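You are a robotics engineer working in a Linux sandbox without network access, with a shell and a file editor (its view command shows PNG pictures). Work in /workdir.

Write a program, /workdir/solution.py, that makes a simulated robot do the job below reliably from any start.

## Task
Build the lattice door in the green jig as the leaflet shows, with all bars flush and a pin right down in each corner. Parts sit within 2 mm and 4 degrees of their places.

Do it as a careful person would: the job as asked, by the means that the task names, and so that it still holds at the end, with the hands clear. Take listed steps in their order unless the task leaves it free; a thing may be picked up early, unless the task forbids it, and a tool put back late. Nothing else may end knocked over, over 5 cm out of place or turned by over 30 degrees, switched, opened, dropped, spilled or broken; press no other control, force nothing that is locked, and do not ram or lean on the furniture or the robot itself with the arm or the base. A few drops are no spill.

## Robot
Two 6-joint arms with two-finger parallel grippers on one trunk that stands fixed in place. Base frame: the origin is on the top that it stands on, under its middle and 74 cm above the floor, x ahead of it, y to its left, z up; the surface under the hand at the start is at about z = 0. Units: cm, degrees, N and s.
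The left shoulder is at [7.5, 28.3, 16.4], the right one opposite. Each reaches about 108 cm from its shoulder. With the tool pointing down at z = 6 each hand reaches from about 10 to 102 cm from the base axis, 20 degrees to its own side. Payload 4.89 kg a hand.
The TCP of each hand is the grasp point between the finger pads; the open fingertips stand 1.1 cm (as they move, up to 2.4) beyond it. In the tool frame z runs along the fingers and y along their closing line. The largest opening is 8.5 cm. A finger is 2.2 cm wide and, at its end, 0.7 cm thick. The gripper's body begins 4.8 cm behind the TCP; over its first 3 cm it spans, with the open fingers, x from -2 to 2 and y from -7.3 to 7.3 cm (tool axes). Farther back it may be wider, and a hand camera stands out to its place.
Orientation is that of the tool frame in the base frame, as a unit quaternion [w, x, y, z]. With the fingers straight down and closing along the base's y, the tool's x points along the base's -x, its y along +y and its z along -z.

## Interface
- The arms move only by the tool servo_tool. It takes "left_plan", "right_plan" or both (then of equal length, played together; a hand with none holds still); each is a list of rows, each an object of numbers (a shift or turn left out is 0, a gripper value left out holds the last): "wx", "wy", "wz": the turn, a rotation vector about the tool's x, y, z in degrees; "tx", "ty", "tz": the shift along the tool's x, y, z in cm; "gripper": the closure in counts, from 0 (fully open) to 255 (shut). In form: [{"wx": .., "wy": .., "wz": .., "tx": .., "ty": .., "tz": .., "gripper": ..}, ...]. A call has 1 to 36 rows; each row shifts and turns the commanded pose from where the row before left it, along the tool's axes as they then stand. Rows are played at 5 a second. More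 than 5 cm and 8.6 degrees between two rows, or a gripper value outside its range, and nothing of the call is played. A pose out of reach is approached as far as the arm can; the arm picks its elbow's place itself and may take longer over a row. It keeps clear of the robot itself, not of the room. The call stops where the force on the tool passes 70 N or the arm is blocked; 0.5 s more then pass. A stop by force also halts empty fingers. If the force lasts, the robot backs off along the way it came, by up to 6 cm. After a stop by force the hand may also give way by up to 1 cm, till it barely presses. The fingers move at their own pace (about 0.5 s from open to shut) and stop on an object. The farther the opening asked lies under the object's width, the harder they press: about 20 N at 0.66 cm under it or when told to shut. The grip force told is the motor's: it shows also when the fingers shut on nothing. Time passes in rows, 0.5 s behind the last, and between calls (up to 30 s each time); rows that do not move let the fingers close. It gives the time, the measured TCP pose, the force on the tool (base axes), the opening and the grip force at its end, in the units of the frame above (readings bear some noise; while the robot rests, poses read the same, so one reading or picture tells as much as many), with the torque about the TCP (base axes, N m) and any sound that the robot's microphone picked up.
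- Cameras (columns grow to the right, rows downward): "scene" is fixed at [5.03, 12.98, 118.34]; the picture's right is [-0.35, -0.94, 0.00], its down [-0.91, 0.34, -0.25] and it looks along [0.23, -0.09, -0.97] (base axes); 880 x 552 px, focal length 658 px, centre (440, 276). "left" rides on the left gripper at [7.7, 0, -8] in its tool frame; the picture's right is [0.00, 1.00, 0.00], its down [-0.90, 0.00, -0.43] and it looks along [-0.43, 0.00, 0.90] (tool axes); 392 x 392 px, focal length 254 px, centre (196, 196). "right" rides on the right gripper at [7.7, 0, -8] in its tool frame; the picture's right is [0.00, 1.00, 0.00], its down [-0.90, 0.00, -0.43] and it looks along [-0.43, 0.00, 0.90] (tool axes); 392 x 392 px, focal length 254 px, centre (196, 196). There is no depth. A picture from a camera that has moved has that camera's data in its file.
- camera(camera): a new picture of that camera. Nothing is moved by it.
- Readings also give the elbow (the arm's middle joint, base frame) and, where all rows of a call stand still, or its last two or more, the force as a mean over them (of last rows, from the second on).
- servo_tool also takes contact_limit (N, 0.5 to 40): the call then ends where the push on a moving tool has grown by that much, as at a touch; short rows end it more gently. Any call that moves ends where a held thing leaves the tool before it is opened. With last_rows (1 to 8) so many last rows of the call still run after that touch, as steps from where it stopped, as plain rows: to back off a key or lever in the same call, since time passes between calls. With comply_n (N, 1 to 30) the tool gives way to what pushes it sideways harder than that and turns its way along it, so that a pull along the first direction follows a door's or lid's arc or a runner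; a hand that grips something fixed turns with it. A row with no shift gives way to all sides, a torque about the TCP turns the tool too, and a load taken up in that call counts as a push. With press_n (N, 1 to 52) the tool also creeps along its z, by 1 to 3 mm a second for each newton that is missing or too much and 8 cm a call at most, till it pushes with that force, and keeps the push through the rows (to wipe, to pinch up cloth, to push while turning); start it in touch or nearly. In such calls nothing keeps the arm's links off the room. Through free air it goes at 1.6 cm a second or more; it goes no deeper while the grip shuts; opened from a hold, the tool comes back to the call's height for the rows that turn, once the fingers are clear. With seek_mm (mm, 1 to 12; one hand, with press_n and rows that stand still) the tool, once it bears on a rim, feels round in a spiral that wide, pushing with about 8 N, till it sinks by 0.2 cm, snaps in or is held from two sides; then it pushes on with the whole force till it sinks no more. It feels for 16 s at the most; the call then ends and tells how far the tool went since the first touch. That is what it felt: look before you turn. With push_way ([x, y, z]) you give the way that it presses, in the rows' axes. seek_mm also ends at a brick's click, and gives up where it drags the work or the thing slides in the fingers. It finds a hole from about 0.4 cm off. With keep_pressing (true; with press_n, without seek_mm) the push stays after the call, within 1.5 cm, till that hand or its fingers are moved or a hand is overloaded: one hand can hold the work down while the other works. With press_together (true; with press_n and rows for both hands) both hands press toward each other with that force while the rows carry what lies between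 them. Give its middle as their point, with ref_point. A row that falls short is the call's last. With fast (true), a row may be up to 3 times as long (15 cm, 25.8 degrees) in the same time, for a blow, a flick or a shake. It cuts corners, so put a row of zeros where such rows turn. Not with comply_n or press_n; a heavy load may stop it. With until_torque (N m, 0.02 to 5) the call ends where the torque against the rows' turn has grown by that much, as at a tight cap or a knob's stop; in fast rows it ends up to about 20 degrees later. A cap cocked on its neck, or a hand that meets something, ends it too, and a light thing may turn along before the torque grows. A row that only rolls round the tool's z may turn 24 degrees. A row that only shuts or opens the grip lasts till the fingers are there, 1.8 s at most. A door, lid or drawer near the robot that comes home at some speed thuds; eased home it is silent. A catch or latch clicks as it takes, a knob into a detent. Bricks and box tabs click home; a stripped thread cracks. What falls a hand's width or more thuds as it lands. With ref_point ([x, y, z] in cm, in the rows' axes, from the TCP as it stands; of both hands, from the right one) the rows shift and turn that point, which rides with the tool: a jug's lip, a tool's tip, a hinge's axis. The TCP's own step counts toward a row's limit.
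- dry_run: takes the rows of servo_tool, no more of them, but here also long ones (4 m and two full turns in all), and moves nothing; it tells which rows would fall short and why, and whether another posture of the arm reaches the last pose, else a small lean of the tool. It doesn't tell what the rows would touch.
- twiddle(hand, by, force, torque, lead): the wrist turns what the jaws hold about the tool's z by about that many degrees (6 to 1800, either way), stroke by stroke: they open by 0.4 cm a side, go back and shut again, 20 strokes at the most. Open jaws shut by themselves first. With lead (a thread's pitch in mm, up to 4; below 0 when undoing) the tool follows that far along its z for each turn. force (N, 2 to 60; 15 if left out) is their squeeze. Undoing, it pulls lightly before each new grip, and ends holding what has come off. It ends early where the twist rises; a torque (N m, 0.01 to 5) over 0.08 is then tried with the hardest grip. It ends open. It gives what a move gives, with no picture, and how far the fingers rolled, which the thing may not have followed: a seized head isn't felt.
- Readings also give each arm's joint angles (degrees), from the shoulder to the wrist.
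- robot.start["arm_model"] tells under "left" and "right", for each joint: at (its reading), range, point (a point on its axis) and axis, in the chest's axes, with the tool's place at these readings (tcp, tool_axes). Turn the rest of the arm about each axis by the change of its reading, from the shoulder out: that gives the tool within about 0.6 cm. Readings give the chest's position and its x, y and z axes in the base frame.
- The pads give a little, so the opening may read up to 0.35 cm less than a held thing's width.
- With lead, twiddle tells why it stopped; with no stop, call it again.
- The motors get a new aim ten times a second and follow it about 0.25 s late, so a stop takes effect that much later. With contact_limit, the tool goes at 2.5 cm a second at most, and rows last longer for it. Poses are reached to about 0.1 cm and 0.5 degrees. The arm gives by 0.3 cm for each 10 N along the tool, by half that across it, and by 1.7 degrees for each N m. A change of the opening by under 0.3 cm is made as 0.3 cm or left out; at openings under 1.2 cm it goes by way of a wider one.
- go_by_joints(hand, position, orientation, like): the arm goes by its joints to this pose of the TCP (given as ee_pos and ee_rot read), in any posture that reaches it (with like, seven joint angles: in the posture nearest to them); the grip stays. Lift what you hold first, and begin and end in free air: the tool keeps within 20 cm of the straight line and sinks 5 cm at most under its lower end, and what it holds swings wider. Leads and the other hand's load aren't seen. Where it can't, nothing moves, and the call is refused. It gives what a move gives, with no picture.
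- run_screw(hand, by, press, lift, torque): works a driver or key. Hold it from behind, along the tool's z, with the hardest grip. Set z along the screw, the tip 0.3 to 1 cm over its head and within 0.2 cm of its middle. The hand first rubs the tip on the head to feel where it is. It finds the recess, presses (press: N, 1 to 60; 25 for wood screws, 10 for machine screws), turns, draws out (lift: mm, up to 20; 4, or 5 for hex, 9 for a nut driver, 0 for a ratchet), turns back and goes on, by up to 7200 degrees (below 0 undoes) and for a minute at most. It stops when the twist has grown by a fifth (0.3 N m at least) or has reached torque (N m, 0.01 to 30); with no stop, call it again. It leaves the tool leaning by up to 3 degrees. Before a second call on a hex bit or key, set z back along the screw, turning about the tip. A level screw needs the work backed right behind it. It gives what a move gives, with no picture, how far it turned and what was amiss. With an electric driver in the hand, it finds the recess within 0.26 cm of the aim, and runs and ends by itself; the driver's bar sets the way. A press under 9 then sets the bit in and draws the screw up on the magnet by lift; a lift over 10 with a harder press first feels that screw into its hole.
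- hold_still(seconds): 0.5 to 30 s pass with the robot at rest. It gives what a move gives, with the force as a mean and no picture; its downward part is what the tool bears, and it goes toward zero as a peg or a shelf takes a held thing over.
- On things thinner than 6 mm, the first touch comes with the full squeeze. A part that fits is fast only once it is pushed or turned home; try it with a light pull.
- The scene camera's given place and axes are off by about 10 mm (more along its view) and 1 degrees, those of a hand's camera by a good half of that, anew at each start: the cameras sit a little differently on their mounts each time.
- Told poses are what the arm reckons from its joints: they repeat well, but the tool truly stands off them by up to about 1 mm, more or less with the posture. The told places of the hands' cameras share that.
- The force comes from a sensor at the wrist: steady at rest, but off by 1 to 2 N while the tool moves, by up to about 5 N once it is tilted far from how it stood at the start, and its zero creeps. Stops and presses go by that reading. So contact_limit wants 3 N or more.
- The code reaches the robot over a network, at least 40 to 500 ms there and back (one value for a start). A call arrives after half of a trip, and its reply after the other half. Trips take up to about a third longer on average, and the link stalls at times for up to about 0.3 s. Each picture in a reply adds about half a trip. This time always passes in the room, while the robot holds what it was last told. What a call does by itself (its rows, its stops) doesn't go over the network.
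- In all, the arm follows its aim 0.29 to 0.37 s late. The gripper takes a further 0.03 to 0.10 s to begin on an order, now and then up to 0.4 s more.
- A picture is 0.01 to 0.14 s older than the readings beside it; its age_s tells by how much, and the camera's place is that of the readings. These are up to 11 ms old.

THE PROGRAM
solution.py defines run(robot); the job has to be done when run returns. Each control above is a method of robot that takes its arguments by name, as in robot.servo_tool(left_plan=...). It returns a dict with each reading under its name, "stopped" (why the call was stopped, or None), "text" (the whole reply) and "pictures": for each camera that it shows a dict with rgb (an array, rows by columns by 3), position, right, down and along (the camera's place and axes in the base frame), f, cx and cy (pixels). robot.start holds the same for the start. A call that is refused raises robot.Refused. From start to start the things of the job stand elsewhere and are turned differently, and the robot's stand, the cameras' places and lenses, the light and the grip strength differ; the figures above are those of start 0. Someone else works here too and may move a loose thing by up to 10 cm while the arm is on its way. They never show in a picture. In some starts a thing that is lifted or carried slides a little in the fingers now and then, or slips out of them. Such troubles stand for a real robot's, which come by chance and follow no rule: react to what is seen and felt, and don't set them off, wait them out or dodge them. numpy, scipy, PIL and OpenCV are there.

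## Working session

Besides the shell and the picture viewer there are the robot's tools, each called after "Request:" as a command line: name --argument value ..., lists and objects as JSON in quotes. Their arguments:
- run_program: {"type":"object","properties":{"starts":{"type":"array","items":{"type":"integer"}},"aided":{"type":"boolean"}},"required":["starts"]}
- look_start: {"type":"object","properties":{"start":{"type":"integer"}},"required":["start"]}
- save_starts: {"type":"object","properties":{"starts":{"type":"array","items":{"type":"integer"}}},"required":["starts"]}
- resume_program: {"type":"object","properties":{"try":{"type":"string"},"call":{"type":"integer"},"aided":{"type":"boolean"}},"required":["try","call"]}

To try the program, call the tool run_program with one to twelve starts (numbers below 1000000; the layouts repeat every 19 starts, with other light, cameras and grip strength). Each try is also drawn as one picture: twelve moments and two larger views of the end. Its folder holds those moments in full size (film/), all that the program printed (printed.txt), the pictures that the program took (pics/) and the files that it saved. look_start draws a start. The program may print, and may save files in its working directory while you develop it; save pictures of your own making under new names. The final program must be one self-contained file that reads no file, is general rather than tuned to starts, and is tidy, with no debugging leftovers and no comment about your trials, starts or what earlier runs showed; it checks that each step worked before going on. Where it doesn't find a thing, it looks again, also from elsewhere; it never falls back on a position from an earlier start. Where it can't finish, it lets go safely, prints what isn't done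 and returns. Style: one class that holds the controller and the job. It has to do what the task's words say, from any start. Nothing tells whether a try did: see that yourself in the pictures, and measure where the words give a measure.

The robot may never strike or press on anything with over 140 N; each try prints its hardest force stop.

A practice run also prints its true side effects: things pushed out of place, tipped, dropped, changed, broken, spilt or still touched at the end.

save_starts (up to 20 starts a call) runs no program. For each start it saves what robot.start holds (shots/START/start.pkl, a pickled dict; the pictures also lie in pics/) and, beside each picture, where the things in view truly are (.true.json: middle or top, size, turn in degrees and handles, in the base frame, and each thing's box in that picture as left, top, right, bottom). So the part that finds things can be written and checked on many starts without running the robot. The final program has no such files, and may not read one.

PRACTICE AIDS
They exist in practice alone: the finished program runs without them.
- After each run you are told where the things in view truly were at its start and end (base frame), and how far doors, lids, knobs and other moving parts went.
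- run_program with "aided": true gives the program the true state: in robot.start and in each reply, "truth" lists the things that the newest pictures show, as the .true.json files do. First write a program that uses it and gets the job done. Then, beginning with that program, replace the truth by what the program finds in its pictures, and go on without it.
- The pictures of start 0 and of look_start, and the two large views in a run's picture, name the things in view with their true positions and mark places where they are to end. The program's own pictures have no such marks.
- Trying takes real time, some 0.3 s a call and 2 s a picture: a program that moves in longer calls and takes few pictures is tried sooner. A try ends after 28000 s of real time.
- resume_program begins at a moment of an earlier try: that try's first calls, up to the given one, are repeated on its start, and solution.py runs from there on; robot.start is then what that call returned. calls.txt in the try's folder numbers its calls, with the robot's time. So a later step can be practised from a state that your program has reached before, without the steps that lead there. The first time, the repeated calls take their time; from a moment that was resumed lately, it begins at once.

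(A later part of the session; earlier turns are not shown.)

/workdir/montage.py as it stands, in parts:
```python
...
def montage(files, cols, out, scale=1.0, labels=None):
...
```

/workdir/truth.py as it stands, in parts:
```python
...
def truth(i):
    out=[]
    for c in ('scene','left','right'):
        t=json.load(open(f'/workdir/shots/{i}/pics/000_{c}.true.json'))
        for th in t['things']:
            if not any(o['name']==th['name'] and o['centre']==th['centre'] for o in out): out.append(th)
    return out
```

```bash
cd /workdir; ls; cat explore_base.py; cat dimfit.py; cat truth.py; cat montage.py
```

```text
dimfit.py
explore_base.py
f1.pkl
f1.py
f1r.pkl
f2.py
montage.py
ortho.py
pics
runs
shots
solution.py
start0
truth.py
view
import numpy as np, pickle, time
from scipy.spatial.transform import Rotation as Rot
DOWN=np.diag([-1.,1.,-1.])
def rz(a): return Rot.from_euler('z',a,degrees=True).as_matrix()
def ry(a): return Rot.from_euler('y',a,degrees=True).as_matrix()
def rx(a): return Rot.from_euler('x',a,degrees=True).as_matrix()
def q2R(q): return Rot.from_quat([q[1],q[2],q[3],q[0]]).as_matrix()
CAM=np.array([7.7,0,-8.]); ALONG=np.array([-0.43,0,0.903])
class X:
    def __init__(s,robot):
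        s.r=robot; s.last=robot.start; s.log=[]; s.shots=[]; s.cmd={h:s.pose(h) for h in ('left','right')}
    def pose(s,h): return np.array(s.last[h+'_ee_pos']), q2R(s.last[h+'_ee_rot'])
    def call(s,name,**k):
        t=time.time(); r=getattr(s.r,name)(**k)
        if 'left_ee_pos' in r: s.last=r
        s.log.append((name,k,{a:b for a,b in r.items() if a!='pictures'},list(r.get('pictures',{}))))
        return r
    def rows(s,h,wps,step=4.5,ang=8.0):
        p,R=s.pose(h); rows=[]
        for p1,R1 in wps:
            p1=np.array(p1,float); rv=Rot.from_matrix(R.T@R1).as_rotvec(degrees=True)
            n=max(1,int(np.ceil(max(np.linalg.norm(p1-p)/step,np.linalg.norm(rv)/ang))))
            d=(p1-p)/n; dR=Rot.from_rotvec(rv/n,degrees=True).as_matrix()
            for i in range(n):
                t=R.T@d; w=rv/n
                rows.append(dict(tx=t[0],ty=t[1],tz=t[2],wx=w[0],wy=w[1],wz=w[2])); R=R@dR
            p=p1
        s.cmd[h]=(p,R)
        return [{a:float(b) for a,b in r.items()} for r in rows]
    def go(s,h,wps,grip=None,step=4.5,ang=8.0,still=0,**k):
        rows=s.rows(h,wps,step,ang)+[{} for _ in range(still)]
        if grip is not None: rows[0]['gripper']=grip
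        for i in range(0,len(rows),36):
            r=s.call('servo_tool',**{h+'_plan':rows[i:i+36]},**k)
            if r['stopped']: print('STOP',r['stopped']); s.cmd[h]=s.pose(h); break
        p,R=s.pose(h)
        if wps: print(h,'t',r['time_s'],'err',np.round(p-wps[-1][0],3),np.round(Rot.from_matrix(R@wps[-1][1].T).as_rotvec(degrees=True),2),r[h+'_force'],r[h+'_grip_width'])
        return r
    def shot(s,h,tag='',cam=None):
        r=s.call('camera',camera=cam or h); pic=dict(r['pictures'][cam or h]); pic['tag']=tag; pic['hand']=h
        pic['p'],pic['R']=s.pose(h); pic['truth']=r.get('truth'); pic['width']=s.last[h+'_grip_width']; s.shots.append(pic); return r
    def view(s,h,target,dist,yaw=0,pitch=0,roll=0):
        R=rz(yaw)@ry(pitch)@rx(roll)@DOWN
        return np.array(target,float)-R@(CAM+dist*ALONG),R
    def save(s):
        pickle.dump(dict(log=s.log,shots=s.shots),open('rec.pkl','wb'))
    def raw(s,h,rows,tag='',**k):
        r=s.call('servo_tool',**{h+'_plan':rows},**k)
        ex=[a for a in r['text'].split('\n') if not any(a.startswith(k) for k in ('time_s','left_','right_','chest','left joints','right joints'))]
        print(tag,r['time_s'],r[h+'_ee_pos'],r[h+'_ee_rot'],'F',r[h+'_force'],r.get(h+'_mean force'),'T',r[h+'_ft_torque'],'w',r[h+'_grip_width'],r[h+'_finger_force'],r['stopped'],ex)
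        return r
    def campose(s,h,tag=''):
        s.shot(h,tag); p=s.shots[-1]; Rc=np.array([p['right'],p['down'],p['along']]).T
        R=Rc@Rot.from_rotvec([-20.0,-19.95,88.43],degrees=True).as_matrix().T
        print('   cam',tag,np.round(p['position']-R@np.array([7.69,0,-8]),3),np.round(Rot.from_matrix(R@DOWN.T).as_rotvec(degrees=True),3))
import numpy as np, cv2, pickle
from scipy.spatial.transform import Rotation as Rot
from scipy.ndimage import map_coordinates, gaussian_filter
np.set_printoptions(precision=3,suppress=True,linewidth=160)
def rz(a): return Rot.from_euler('z',a,degrees=True).as_matrix()
class Solid:
    def __init__(s,fn,d,step=0.25):
        s.fn=fn; add,cut,holes=fn(d); A=np.array(add+cut,float).reshape(-1,3,2); s.nadd=len(add)
        s.src=[]; G=[]
        for a in range(3):
            g,i=np.unique(np.round(A[:,a].ravel(),6),return_index=True); G.append(g); s.src.append(i)
        mid=[(g[1:]+g[:-1])/2 for g in G]; occ=np.zeros([len(m) for m in mid],bool)
        for k,b in enumerate(A):
            occ[np.ix_(*[(m>b[a,0])&(m<b[a,1]) for a,m in enumerate(mid)])]=k<len(add)
        s.occ=occ; o=np.pad(occ,1).astype(int); idx=[];ax=[];cv=[]
        for a in range(3):
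            b,c=[k for k in range(3) if k!=a]; t=o.transpose(a,b,c)[1:-1]
            n=t[:,:-1,:-1]+t[:,1:,:-1]+t[:,:-1,1:]+t[:,1:,1:]
            for i,j,k in zip(*np.nonzero((n==1)|(n==3))):
                L=G[a][i+1]-G[a][i]; m=max(1,int(round(L/step)))
                for u in (np.arange(m)+.5)/m:
                    q=[0,0,0]; q[a]=i+u; q[b]=j; q[c]=k; idx.append(q); ax.append(a); cv.append(n[i,j,k]==1)
        s.idx=np.array(idx,float); s.dirs=np.eye(3)[ax]; s.convex=np.array(cv)
        s.ang=np.arange(16)*np.pi/8
        nh=len(holes)*16
        if nh:
            s.dirs=np.vstack([s.dirs,np.tile(np.c_[-np.sin(s.ang),np.cos(s.ang),0*s.ang],(len(holes),1))]); s.convex=np.r_[s.convex,np.ones(nh,bool)]
        s.hole=np.arange(len(s.dirs))>=len(s.idx)
    def grid(s,d):
        add,cut,holes=s.fn(d); A=np.array(add+cut,float).reshape(-1,3,2)
        return [A[:,a].ravel()[s.src[a]] for a in range(3)],holes
    def pts(s,d):
        G,holes=s.grid(d)
        P=np.stack([np.interp(s.idx[:,a],np.arange(len(G[a])),G[a]) for a in range(3)],1)
        for x,y,z,r in holes: P=np.vstack([P,np.c_[x+r*np.cos(s.ang),y+r*np.sin(s.ang),z+0*s.ang]])
        return P
    def visible(s,d,c):
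        G,_=s.grid(d); P=s.pts(d); I=np.argwhere(s.occ)
        lo=np.stack([G[a][I[:,a]] for a in range(3)],1); hi=np.stack([G[a][I[:,a]+1] for a in range(3)],1)
        v=c-P; v/=np.linalg.norm(v,axis=1)[:,None]; v[np.abs(v)<1e-9]=1e-9
        t0=(lo[None]-P[:,None])/v[:,None]; t1=(hi[None]-P[:,None])/v[:,None]
        tn=np.minimum(t0,t1).max(2); tf=np.maximum(t0,t1).min(2)
        return ~((tf-np.maximum(tn,0)>0.01).any(1))
def jig(d):
    X,Y,t,h,a,b,Xi,Yi,sx0,sx1,sy0,sy1,hs,PX,PY=d
    add=[[-PX,PX,-PY,PY,0,t]]
    for u in (-1,1):
        for v in (-1,1):
            f=lambda x0,x1,y0,y1,z:sorted([u*x0,u*x1])+sorted([v*y0,v*y1])+[t,z]
            add+=[f(Xi,X,a,Y,h),f(b,X,Yi,Y,h),f(sx0,sx1,sy0,sy1,hs)]
    return add,[],[]
jig0=[17.0,12.0,1.0,2.38,6.4,11.2,15.05,10.05,9.8,11.8,5.95,7.35,1.5,17.2,12.2]
jign='X Y t h a b Xi Yi sx0 sx1 sy0 sy1 hs PX PY'.split()
def stile(d):
    L,W,H,lap,hl,p1,p2,pw,py,pz,hx,r=d
    cut=[[lap,L,-W,W,hl,H],[-L,-lap,-W,W,hl,H]]+[[p-pw,p+pw,-W,-py,pz,H] for p in (p1,p2,-p1,-p2)]
    return [[-L,L,-W,W,0,H]],cut,[(hx,0,hl,r),(-hx,0,hl,r)]
stile0=[15,1.3,1.8,12.35,0.9,4.5,8.6,0.65,0.45,0.6,13.7,0.45]
stilen='L W H lap hl p1 p2 pw py pz hx r'.split()
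def rail(d):
    L,W,H,lap,hl,p1,pw,py,pz,hx,r=d
    cut=[[lap,L,-W,W,0,hl],[-L,-lap,-W,W,0,hl]]+[[p-pw,p+pw,-W,-py,pz,H] for p in (p1,0,-p1)]
    return [[-L,L,-W,W,0,H]],cut,[(hx,0,H,r),(-hx,0,H,r)]
rail0=[10,1.3,1.8,7.35,0.9,3.7,0.65,0.45,0.6,8.7,0.45]
railn='L W H lap hl p1 pw py pz hx r'.split()
def lbar(d):
    L,W,H,p1,p2,pw,pz=d
    return [[-L,L,-W,W,0,H]],[[p-pw,p+pw,-W,W,pz,H] for p in (p1,p2,-p1,-p2)],[]
lbar0=[13.2,0.6,1.2,4.5,8.6,0.65,0.6]; lbarn='L W H p1 p2 pw pz'.split()
def sbar(d):
    L,W,H,p1,pw,pz=d
    return [[-L,L,-W,W,0,H]],[[p-pw,p+pw,-W,W,0,pz] for p in (p1,0,-p1)],[]
sbar0=[8.2,0.6,1.2,3.7,0.65,0.6]; sbarn='L W H p1 pw pz'.split()
def holder(d):
    L,W,H,p,r=d
    return [[-L,L,-W,W,0,H]],[],[(k*p,0,H,r) for k in (-1.5,-.5,.5,1.5)]
holder0=[7.6,1.8,2.0,3.6,0.45]; holdern='L W H p r'.split()
RT=Rot.from_rotvec([-20.0,-19.95,88.43],degrees=True).as_matrix()
def campose(s,c,mode='cam'):
    if mode=='cam':
        R=np.array([s['right'],s['down'],s['along']]).T; p=np.array(s['position'])
    else:
        R=s['R']@RT; p=s['p']+s['R']@[7.68,0,-7.9]
    dR=Rot.from_rotvec(c[3:6],degrees=True).as_matrix()
    return R@dR,p+R@c[:3]
def project(s,c,P,mode,dv=None):
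    R,p=campose(s,c,mode)
    if dv is not None: p=p+dv[:3]; R=Rot.from_rotvec(dv[3:],degrees=True).as_matrix()@R
    q=(P-p)@R; xy=q[:,:2]/np.maximum(q[:,2:],0.1); r2=np.minimum((xy**2).sum(1,keepdims=True),1.5)
    return s['f']*(1+c[6])*xy*(1+c[7]*r2+c[10]*r2**2)+np.array([195.5+c[8],195.5+c[9]])
def fingermask(S):
    st=np.stack([s['rgb'].astype(np.float32).mean(2) for s in S]); m=(np.percentile(st,75,axis=0)<75)|(st.std(0)<14)
    m[:200]=0
    m=cv2.morphologyEx(m.astype(np.uint8),cv2.MORPH_CLOSE,np.ones((15,15)))
    return cv2.dilate(m,np.ones((15,15)))>0
def search(img,uv,n,rng,minc=6):
    ts=np.arange(-rng-1,rng+1.01,0.25); tang=np.c_[-n[:,1],n[:,0]]
    prof=0
    for o in (-1,0,1):
        q=(uv[:,None]+ts[None,:,None]*n[:,None]+o*tang[:,None]).astype(np.float32)
        prof=prof+cv2.remap(img,q[...,0],q[...,1],cv2.INTER_LANCZOS4,borderMode=cv2.BORDER_REPLICATE)/3
    g=np.linalg.norm(prof[:,6:]-prof[:,:-6],axis=2); t=ts[3:-3]
    pk=(g[:,1:-1]>=g[:,:-2])&(g[:,1:-1]>g[:,2:])
    sc=np.where(pk,g[:,1:-1]*np.exp(-.5*(t[1:-1]/(0.7*rng))**2),0); k=sc.argmax(1)+1; i=np.arange(len(k))
    a,b,c=g[i,k-1],g[i,k],g[i,k+1]; off=t[k]+0.25*0.5*(a-c)/np.minimum(a-2*b+c,-1e-6)
    return off,np.where(sc.max(1)>minc,b,0)
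def fit(S,objs,dims,fns,cams,freed,freec,mode='cam',sched=(8,6,4,3,2,2,1.5,1.5),perview=None,verbose=True):
    from scipy.ndimage import spline_filter
    from scipy.spatial import cKDTree
    masks={h:fingermask([s for s in S if s['hand']==h]) for h in set(s['hand'] for s in S)}
    imgs=[cv2.GaussianBlur(s['rgb'].astype(np.float32),(0,0),0.6) for s in S]
    sol={k:Solid(fns[k],dims[k]) for k in dims}
    dv=np.zeros((len(S),6))
    def world(o): return sol[o[0]].pts(dims[o[0]])@rz(o[1][3]).T+o[1][:3]
    for rng in sched:
        var=[(cams[h],i,1e-4) for h in masks for i in freec]+[(o[1],i,1e-4) for o in objs for i in (0,1,3)]+[(dims[k],i,1e-4) for k in dims for i in freed.get(k,[])]
        M=[]
        for j,s in enumerate(S):
            c=cams[s['hand']]; R,p=campose(s,c,mode); ent=[]
            for oi,o in enumerate(objs):
                if len(o)>2 and s['hand'] not in o[2]: continue
                P=world(o); uv=project(s,c,P,mode,dv[j]); q=(P-p)@R
                ok=(uv>6).all(1)&(uv<385).all(1)&(q[:,2]>3)&(q[:,2]<45)&(np.abs(q[:,:2]/q[:,2:]).max(1)<0.9)
                if ok.sum()<10: continue
                so=sol[o[0]]; ok&=so.visible(dims[o[0]],rz(o[1][3]).T@(p-o[1][:3]))
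                t=project(s,c,P+0.01*so.dirs@rz(o[1][3]).T,mode,dv[j])-uv; ln=np.linalg.norm(t,axis=1); t/=ln[:,None]+1e-12
                I=np.nonzero(ok)[0]
                if len(I)<5: continue
                n=np.c_[t[:,1],-t[:,0]]
                d=uv[I][None]-uv[I][:,None]; dn=np.abs((d*n[I][:,None]).sum(2)); dt=np.abs((d*t[I][:,None]).sum(2))
                close=((dn>0.3)&(dn<max(3.0,rng*.8))&(dt<3)&(np.abs(t[I]@t[I].T)>0.8)&~(so.hole[I][:,None]&so.hole[I][None])).any(1)
                I=I[~close]; I=I[~masks[s['hand']][uv[I,1].astype(int),uv[I,0].astype(int)]&(ln[I]*25>0.8)]
                if len(I)==0: continue
                off,st=search(imgs[j],uv[I],n[I],rng); k=st>0; I=I[k]
                ent.append((oi,I,n[I],((uv[I]+off[k,None]*n[I])*n[I]).sum(1),np.minimum(st[k]/40,1)))
            M.append(ent)
        def res(js=None):
            W=[world(o) for o in objs]
            return [np.concatenate([(project(S[j],cams[S[j]['hand']],W[oi][I],mode,dv[j])*n).sum(1)-m for oi,I,n,m,w in M[j]]+[[]]) for j in range(len(S))]
        w0=np.concatenate([e[4] for ent in M for e in ent]); rl=res(); r=np.concatenate(rl); J=[]
        for a,i,e in var:
            a[i]+=e; J.append((np.concatenate(res())-r)/e); a[i]-=e
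        J=np.array(J).T; lam=np.full(len(var),1e-2); x0=np.zeros(len(var))
        if perview is not None:
            Jv=np.zeros((len(r),len(S)*6)); st=np.cumsum([0]+[len(a) for a in rl])
            for i in range(6):
                dv[:,i]+=1e-4; g=(np.concatenate(res())-r)/1e-4; dv[:,i]-=1e-4
                for j in range(len(S)): Jv[st[j]:st[j+1],6*j+i]=g[st[j]:st[j+1]]
            J=np.c_[J,Jv]; lam=np.r_[lam,np.tile(1/np.array(perview)**2,len(S))]; x0=np.r_[x0,dv.ravel()]
        dx=np.zeros(J.shape[1]); sg=max(rng/5,0.25)
        for it in range(6):
            e=r+J@dx; w=w0/(1+(e/sg)**2)**2
            dx=-np.linalg.solve((J.T*w)@J+np.diag(lam),(J.T*w)@r+lam*x0)
        for (a,i,_),x in zip(var,dx): a[i]+=x
        if perview is not None: dv+=dx[len(var):].reshape(-1,6)
        e=r+J@dx
        if verbose: print('rng',rng,'n',len(e),'mad',np.median(np.abs(e[w0>.5])).round(3))
    def draw(j,sc=3):
        s=S[j]; im=cv2.resize(s['rgb'][:,:,::-1],None,fx=sc,fy=sc,interpolation=cv2.INTER_CUBIC)
        for oi,I,n,m,w in M[j]:
            uv=project(s,cams[s['hand']],world(objs[oi])[I],mode,dv[j]); e=(uv*n).sum(1)-m
            for p,ee in zip(uv,e): cv2.circle(im,tuple(((p+.5)*sc-.5).round().astype(int)),1,(0,255,0) if abs(ee)<.5 else (0,0,255),-1)
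        return im
    return dv,draw
import json
def truth(i):
    out=[]
    for c in ('scene','left','right'):
        t=json.load(open(f'/workdir/shots/{i}/pics/000_{c}.true.json'))
        for th in t['things']:
            if not any(o['name']==th['name'] and o['centre']==th['centre'] for o in out): out.append(th)
    return out
import sys, cv2, numpy as np
def montage(files, cols, out, scale=1.0, labels=None):
    ims=[cv2.imread(f) if isinstance(f,str) else f for f in files]
    ims=[cv2.resize(i,None,fx=scale,fy=scale,interpolation=cv2.INTER_CUBIC if scale>1 else cv2.INTER_AREA) for i in ims]
    h=max(i.shape[0] for i in ims); w=max(i.shape[1] for i in ims)
    rows=(len(ims)+cols-1)//cols
    M=np.zeros((rows*h,cols*w,3),np.uint8)
    for k,i in enumerate(ims):
        r,c=divmod(k,cols); M[r*h:r*h+i.shape[0],c*w:c*w+i.shape[1]]=i
        if labels: cv2.putText(M,str(labels[k]),(c*w+5,r*h+20),0,0.6,(0,255,255),2)
    cv2.imwrite(out,M)
```

View /workdir/start0/pics/000_scene.png

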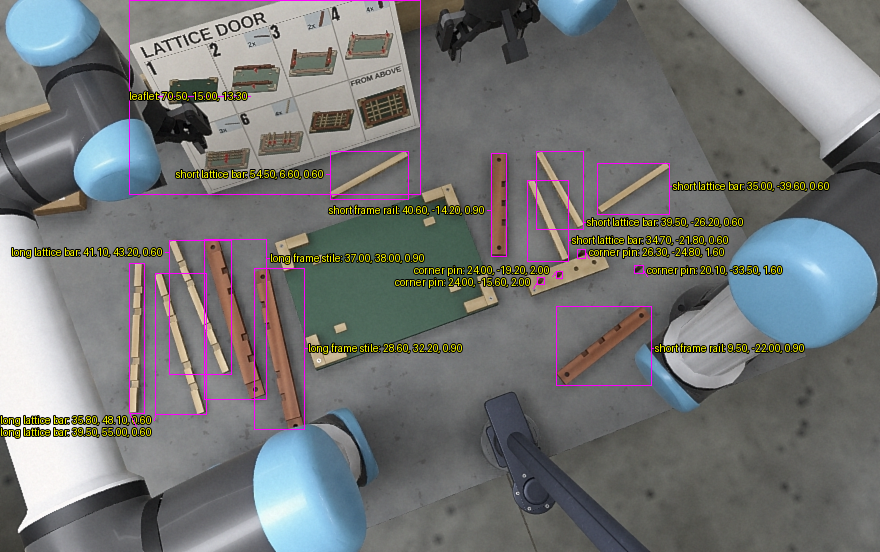

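```bash
cd /workdir; python -c "
from truth import truth
import json
t=truth(0)
for x in t: print(x)
for i in range(19):
    t=truth(i)
    print(i, ' | '.join('%s %.0f,%.0f,%.0f'%({'long frame stile':'S','short frame rail':'R','corner pin':'P','long lattice bar':'L','short lattice bar':'B'}.get(x['name'],x['name']),x['centre'][0],x['centre'][1],x.get('yaw_deg',x.get('turn',0)) if not isinstance(x.get('turn',0),list) else 0) for x in sorted(t,key=lambda a:a['name'])))
"; cat f1.py ortho.py; ls view
```

```text
{'name': 'long frame stile', 'centre': [28.6, 32.2, 0.9], 'size': [30.0, 2.6, 1.8], 'yaw': 175.0, 'tilt': 0, 'foot_top_z': [0.0, 1.8], 'box': [254, 268, 304, 429]}
{'name': 'short frame rail', 'centre': [40.6, -14.2, 0.9], 'size': [20.0, 2.6, 1.8], 'yaw': -22.0, 'tilt': 0, 'foot_top_z': [0.0, 1.8], 'box': [491, 153, 506, 256]}
{'name': 'long frame stile', 'centre': [37.0, 38.0, 0.9], 'size': [30.0, 2.6, 1.8], 'yaw': 0.0, 'tilt': 0, 'foot_top_z': [0.0, 1.8], 'box': [204, 239, 266, 399]}
{'name': 'short frame rail', 'centre': [9.5, -22.0, 0.9], 'size': [20.0, 2.6, 1.8], 'yaw': 107.0, 'tilt': 0, 'foot_top_z': [0.0, 1.8], 'box': [556, 306, 651, 385]}
{'name': 'long lattice bar', 'centre': [41.1, 43.2, 0.6], 'size': [26.4, 1.2, 1.2], 'yaw': -174.0, 'tilt': 0, 'foot_top_z': [0.0, 1.2], 'box': [169, 240, 231, 374]}
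{'name': 'long lattice bar', 'centre': [35.8, 48.1, 0.6], 'size': [26.4, 1.2, 1.2], 'yaw': 2.0, 'tilt': 0, 'foot_top_z': [0.0, 1.2], 'box': [155, 273, 206, 414]}
{'name': 'long lattice bar', 'centre': [39.5, 55.0, 0.6], 'size': [26.4, 1.2, 1.2], 'yaw': -16.0, 'tilt': 0, 'foot_top_z': [0.0, 1.2], 'box': [129, 263, 144, 413]}
{'name': 'short lattice bar', 'centre': [34.7, -21.8, 0.6], 'size': [16.4, 1.2, 1.2], 'yaw': 1.0, 'tilt': 0, 'foot_top_z': [0.0, 1.2], 'box': [527, 180, 568, 261]}
{'name': 'short lattice bar', 'centre': [39.5, -26.2, 0.6], 'size': [16.4, 1.2, 1.2], 'yaw': 6.0, 'tilt': 0, 'foot_top_z': [0.0, 1.2], 'box': [536, 151, 583, 229]}
{'name': 'short lattice bar', 'centre': [35.0, -39.6, 0.6], 'size': [16.4, 1.2, 1.2], 'yaw': 104.0, 'tilt': 0, 'foot_top_z': [0.0, 1.2], 'box': [597, 163, 669, 214]}
{'name': 'short lattice bar', 'centre': [54.5, 6.6, 0.6], 'size': [16.4, 1.2, 1.2], 'yaw': 101.0, 'tilt': 0, 'foot_top_z': [0.0, 1.2], 'box': [330, 151, 408, 199]}
{'name': 'corner pin', 'centre': [24.0, -15.6, 2.0], 'size': [0.8, 0.8, 3.2], 'yaw': -90.0, 'tilt': 0, 'foot_top_z': [0.4, 3.6], 'box': [537, 277, 544, 284]}
{'name': 'corner pin', 'centre': [24.0, -19.2, 2.0], 'size': [0.8, 0.8, 3.2], 'yaw': -90.0, 'tilt': 0, 'foot_top_z': [0.4, 3.6], 'box': [556, 271, 562, 278]}
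{'name': 'corner pin', 'centre': [26.3, -24.8, 1.6], 'size': [0.8, 0.8, 3.2], 'yaw': 102.0, 'tilt': 0, 'foot_top_z': [0.0, 3.2], 'box': [577, 249, 585, 258]}
{'name': 'corner pin', 'centre': [20.1, -33.5, 1.6], 'size': [0.8, 0.8, 3.2], 'yaw': -59.0, 'tilt': 0, 'foot_top_z': [0.0, 3.2], 'box': [634, 265, 643, 273]}
{'name': 'leaflet', 'centre': [70.5, 15.0, 13.3], 'size': [42.0, 19.3, 26.5], 'yaw': -90.0, 'tilt': 0, 'foot_top_z': [0.0, 26.5], 'box': [129, 0, 420, 194]}
0 P 24,-16,0 | P 24,-19,0 | P 26,-25,0 | P 20,-34,0 | leaflet 70,15,0 | S 29,32,0 | S 37,38,0 | L 41,43,0 | L 36,48,0 | L 40,55,0 | R 41,-14,0 | R 10,-22,0 | B 35,-22,0 | B 40,-26,0 | B 35,-40,0 | B 54,7,0
1 P 24,-19,0 | P 24,-23,0 | P 28,-32,0 | leaflet 69,14,0 | S 29,32,0 | S 36,38,0 | L 40,44,0 | L 33,48,0 | L 20,60,0 | setting block 69,62,0 | R 13,-16,0 | R 45,-14,0 | B 43,-21,0 | B 38,-44,0 | B 52,7,0
2 P 34,-38,0 | leaflet 63,4,0 | S 23,21,0 | S 36,29,0 | L 25,35,0 | L 28,40,0 | L 32,49,0 | R 9,2,0 | R 33,-22,0 | B 32,-28,0 | B 45,-36,0 | B 34,-48,0 | B 49,-2,0
3 P 9,-11,0 | P 24,-26,0 | P 16,-20,0 | P 24,-42,0 | leaflet 70,2,0 | S 41,21,0 | S 39,27,0 | L 33,32,0 | L 28,41,0 | L 41,45,0 | R 42,-21,0 | R 51,-26,0 | B 48,-31,0 | B 47,-37,0 | B 34,-51,0 | B 52,-4,0
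4 P 24,-44,0 | P 24,-58,0 | leaflet 70,-3,0 | S 34,7,0 | S 37,12,0 | L 45,18,0 | L 32,23,0 | L 26,28,0 | R 41,-36,0 | R 40,-43,0 | B 41,-49,0 | B 39,-55,0 | B 51,-63,0 | B 54,-11,0
5 leaflet 68,-11,0 | S 28,9,0 | S 41,35,0 | L 39,16,0 | L 37,22,0 | L 29,26,0 | R 45,-37,0 | R 42,-43,0 | B 36,-48,0 | B 39,-52,0 | B 36,-64,0 | B 50,-14,0
6 P 24,-29,0 | P 24,-33,0 | P 24,-36,0 | leaflet 67,9,0 | S 32,23,0 | S 28,52,0 | L 37,34,0 | L 37,38,0 | L 27,42,0 | R 41,-25,0 | R 41,-50,0 | B 40,-34,0 | B 38,-38,0 | B 39,-42,0 | B 50,4,0
7 P 10,5,0 | P 19,-14,0 | P 19,-18,0 | P 28,-26,0 | leaflet 59,8,0 | S 40,38,0 | S 36,44,0 | L 32,48,0 | L 24,53,0 | L 28,66,0 | R 5,-24,0 | R 36,-10,0 | B 40,-17,0 | B 32,-22,0 | B 44,-31,0 | B 44,22,0
8 P 24,-16,0 | P 24,-19,0 | P 24,-23,0 | P 31,-31,0 | leaflet 68,22,0 | S 35,32,0 | S 34,38,0 | L 36,43,0 | L 38,46,0 | L 46,51,0 | R 6,-18,0 | R 46,-14,0 | B 36,-22,0 | B 35,-26,0 | B 28,-37,0 | B 53,-2,0
9 P 19,-21,0 | P 19,-24,0 | P 19,-28,0 | P 24,-36,0 | leaflet 63,15,0 | S 36,57,0 | S 34,27,0 | L 33,38,0 | L 33,44,0 | L 33,48,0 | R 31,-17,0 | R 31,-24,0 | B 34,-29,0 | B 36,-36,0 | B 39,-48,0 | B 46,-2,0
10 P 24,-33,0 | leaflet 70,0,0 | S 20,21,0 | S 43,28,0 | L 39,33,0 | L 37,38,0 | L 43,46,0 | R 45,-22,0 | R 39,-28,0 | B 41,-34,0 | B 41,-38,0 | B 51,-42,0 | B 53,-2,0
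11 P 20,-5,0 | P 24,-19,0 | P 24,-23,0 | P 24,-26,0 | leaflet 64,9,0 | S 28,30,0 | S 38,36,0 | L 33,43,0 | L 45,48,0 | L 35,62,0 | R 8,-17,0 | R 44,-18,0 | B 44,-25,0 | B 47,-32,0 | B 40,-45,0 | B 49,7,0
12 P 17,-10,0 | P 24,-19,0 | P 24,-23,0 | P 13,-31,0 | leaflet 65,19,0 | S 26,31,0 | S 37,38,0 | L 42,44,0 | L 37,48,0 | L 40,59,0 | R 7,-17,0 | R 56,-14,0 | B 36,-17,0 | B 36,-28,0 | B 55,-27,0 | B 50,16,0
13 leaflet 68,-28,0 | S 30,8,0 | S 41,14,0 | L 34,19,0 | L 37,22,0 | L 37,31,0 | R 42,-37,0 | R 42,-43,0 | B 42,-49,0 | B 45,-52,0 | B 40,-66,0 | B 52,-5,0
14 P 18,-27,0 | P 24,-44,0 | P 24,-48,0 | P 17,-43,0 | leaflet 69,-16,0 | S 35,37,0 | S 46,11,0 | L 33,19,0 | L 30,22,0 | L 43,27,0 | R 17,-8,0 | R 38,-40,0 | B 45,-50,0 | B 35,-62,0 | B 42,-64,0 | B 52,-15,0
15 leaflet 67,2,0 | S 35,22,0 | S 39,30,0 | L 37,33,0 | L 40,38,0 | L 35,50,0 | setting block 69,52,0 | R 46,-23,0 | R 39,-29,0 | B 40,-34,0 | B 37,-39,0 | B 34,-44,0 | B 52,2,0
16 P 21,-24,0 | P 24,-29,0 | P 24,-33,0 | P 16,-40,0 | leaflet 71,6,0 | S 30,23,0 | S 37,28,0 | L 42,34,0 | L 37,38,0 | L 34,50,0 | R 55,-31,0 | R 36,-22,0 | B 37,-31,0 | B 41,-36,0 | B 45,-52,0 | B 53,0,0
17 P 33,-20,0 | P 18,-34,0 | leaflet 68,11,0 | S 34,23,0 | S 30,29,0 | L 39,34,0 | L 39,38,0 | L 41,43,0 | R 46,-21,0 | R 37,-28,0 | B 39,-33,0 | B 42,-40,0 | B 34,-49,0 | B 50,10,0
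18 P 24,-29,0 | P 24,-33,0 | leaflet 68,2,0 | S 27,22,0 | S 37,29,0 | L 38,33,0 | L 46,38,0 | L 36,50,0 | R 42,-21,0 | R 31,-52,0 | B 36,-29,0 | B 38,-38,0 | B 30,-43,0 | B 50,2,0
from dimfit import *
from montage import montage
import sys
A=pickle.load(open('runs/003_start0/rec.pkl','rb'))['shots'][:67]
S=[s for s in A if s['hand']=='left']
cams={'left':np.r_[-0.452, -0.214,  0.257,  0.456,  0.244, -0.144,np.zeros(5)],'right':np.zeros(11)}
fns=dict(jig=jig,stile=stile,rail=rail,lbar=lbar,sbar=sbar,holder=holder); names=dict(jig=jign,stile=stilen,rail=railn,lbar=lbarn,sbar=sbarn,holder=holdern)
dims={k:np.array(v,float) for k,v in dict(jig=jig0,stile=stile0,lbar=lbar0).items()}
objs=[('jig',np.array([34.91,10.05,0,90.])),('stile',np.array([28.6,32.2,0,175.])),('stile',np.array([37,38,0,0.])),('lbar',np.array([41.1,43.2,0,-174.])),('lbar',np.array([35.8,48.1,0,2.]))]
pv=[.01]*3+[.03]*3
fit(S,objs,dims,fns,cams,{'stile':[5,6,7],'lbar':[3,4,5]},[],sched=(8,6,4),verbose=False)
dv,draw=fit(S,objs,dims,fns,cams,{k:range(len(v)) for k,v in dims.items()},range(8),sched=(3,3,2,2,1.5,1.5),perview=pv)
print(cams,objs)
for k in dims: print(k,dict(zip(names[k],dims[k].round(3).tolist())))
print(np.abs(dv).max(0))
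montage([draw(j,2)[:560,100:700] for j in (26,27,28)],3,'view/a.png'); pickle.dump((cams,objs,dims),open('f1.pkl','wb'))
S=[s for s in A if s['hand']=='right']
d2={k:np.array(v,float) for k,v in dict(jig=dims['jig'],rail=rail0,sbar=sbar0,holder=holder0).items()}
o2=[('jig',np.array([34.91,10.05,0,90.]))]
fit([s for s in S if s['tag']=='jig'],o2,d2,fns,cams,{},range(6),sched=(10,8,6,4,3,2),verbose=False)
print(cams['right'],o2)
o2+=[('rail',np.array([40.6,-14.2,0,-22.])),('sbar',np.array([34.7,-21.8,0,1.])),('sbar',np.array([39.5,-26.2,0,6.])),('holder',np.array([24,-21,0,90.]))]
fit(S,o2,d2,fns,cams,{'holder':range(4),'rail':[5],'sbar':[3]},range(6),sched=(10,8,6,4),verbose=False)
dv,draw=fit(S,o2,d2,fns,cams,{k:range(len(v)) for k,v in d2.items() if k!='jig'},range(8),sched=(3,3,2,2,1.5,1.5),perview=pv)
print(cams,o2)
for k in d2: print(k,dict(zip(names[k],d2[k].round(3).tolist())))
print(np.abs(dv).max(0))
montage([draw(j,2)[:560,60:720] for j in (5,9,13)],3,'view/b.png'); pickle.dump((cams,o2,d2),open('f1r.pkl','wb'))
import numpy as np, cv2, pickle
def cam(s): return np.array([s['right'],s['down'],s['along']]).T, np.array(s['position'])
def proj(s,P):
    R,c=cam(s); q=(P-c)@R
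    return np.stack([s['f']*q[...,0]/q[...,2]+s['cx']-.5, s['f']*q[...,1]/q[...,2]+s['cy']-.5],-1)
def ortho(s,x0,x1,y0,y1,z,res=0.03,grid=1):
    xs=np.arange(x1,x0,-res); ys=np.arange(y1,y0,-res)
    P=np.stack(np.broadcast_arrays(xs[:,None],ys[None,:],z),-1)
    uv=proj(s,P).astype(np.float32)
    im=cv2.remap(s['rgb'][:,:,::-1].copy(),uv[...,0],uv[...,1],cv2.INTER_CUBIC)
    if grid:
        for x in np.arange(np.ceil(x0),x1,grid):
            r=int((x1-x)/res); cv2.line(im,(0,r),(12,r),(0,255,255)); cv2.putText(im,'%g'%x,(14,r+4),0,0.4,(0,255,255))
        for y in np.arange(np.ceil(y0),y1,grid):
            r=int((y1-y)/res); cv2.line(im,(r,0),(r,12),(0,255,255)); cv2.putText(im,'%g'%y,(r-6,24),0,0.4,(0,255,255))
    return im
a.png
b.png
c.png
leaf.png
m0.png
m1.png
m2.png
m3.png
```

```bash
cd /workdir; python -c "
import pickle
from montage import montage
S=pickle.load(open('runs/003_start0/rec.pkl','rb'))['shots']
idx=[0,2,5,25,28,37,44,50,56,58,61,70]
montage([S[i]['rgb'][:,:,::-1].copy() for i in idx],4,'view/m.png',0.9,idx)
for i in idx: print(i,S[i]['tag'],S[i]['hand'],S[i]['p'],S[i]['width'])
"
```

```text
0 jig left [32.58  9.01 26.49] 8.53
2 jig left [35.42  8.04 26.74] 8.53
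5 jig left [30.82  9.01 20.16] 8.53
25 stile left [48.11 38.84  7.37] 8.53
28 stile left [41.05 38.78  7.34] 8.53
37 lbar left [41.68 21.77  6.53] 8.53
44 rail right [ 50.45 -17.02   6.49] 8.53
50 rail right [ 37.36 -12.08   6.53] 8.53
56 pin right [ 23.88 -14.6    6.49] 8.53
58 pin right [ 25.24 -24.     7.51] 8.53
61 jig right [35.16  7.99 26.7 ] 8.53
70 grip190 right [35.79 16.73 25.45] 2.19
```

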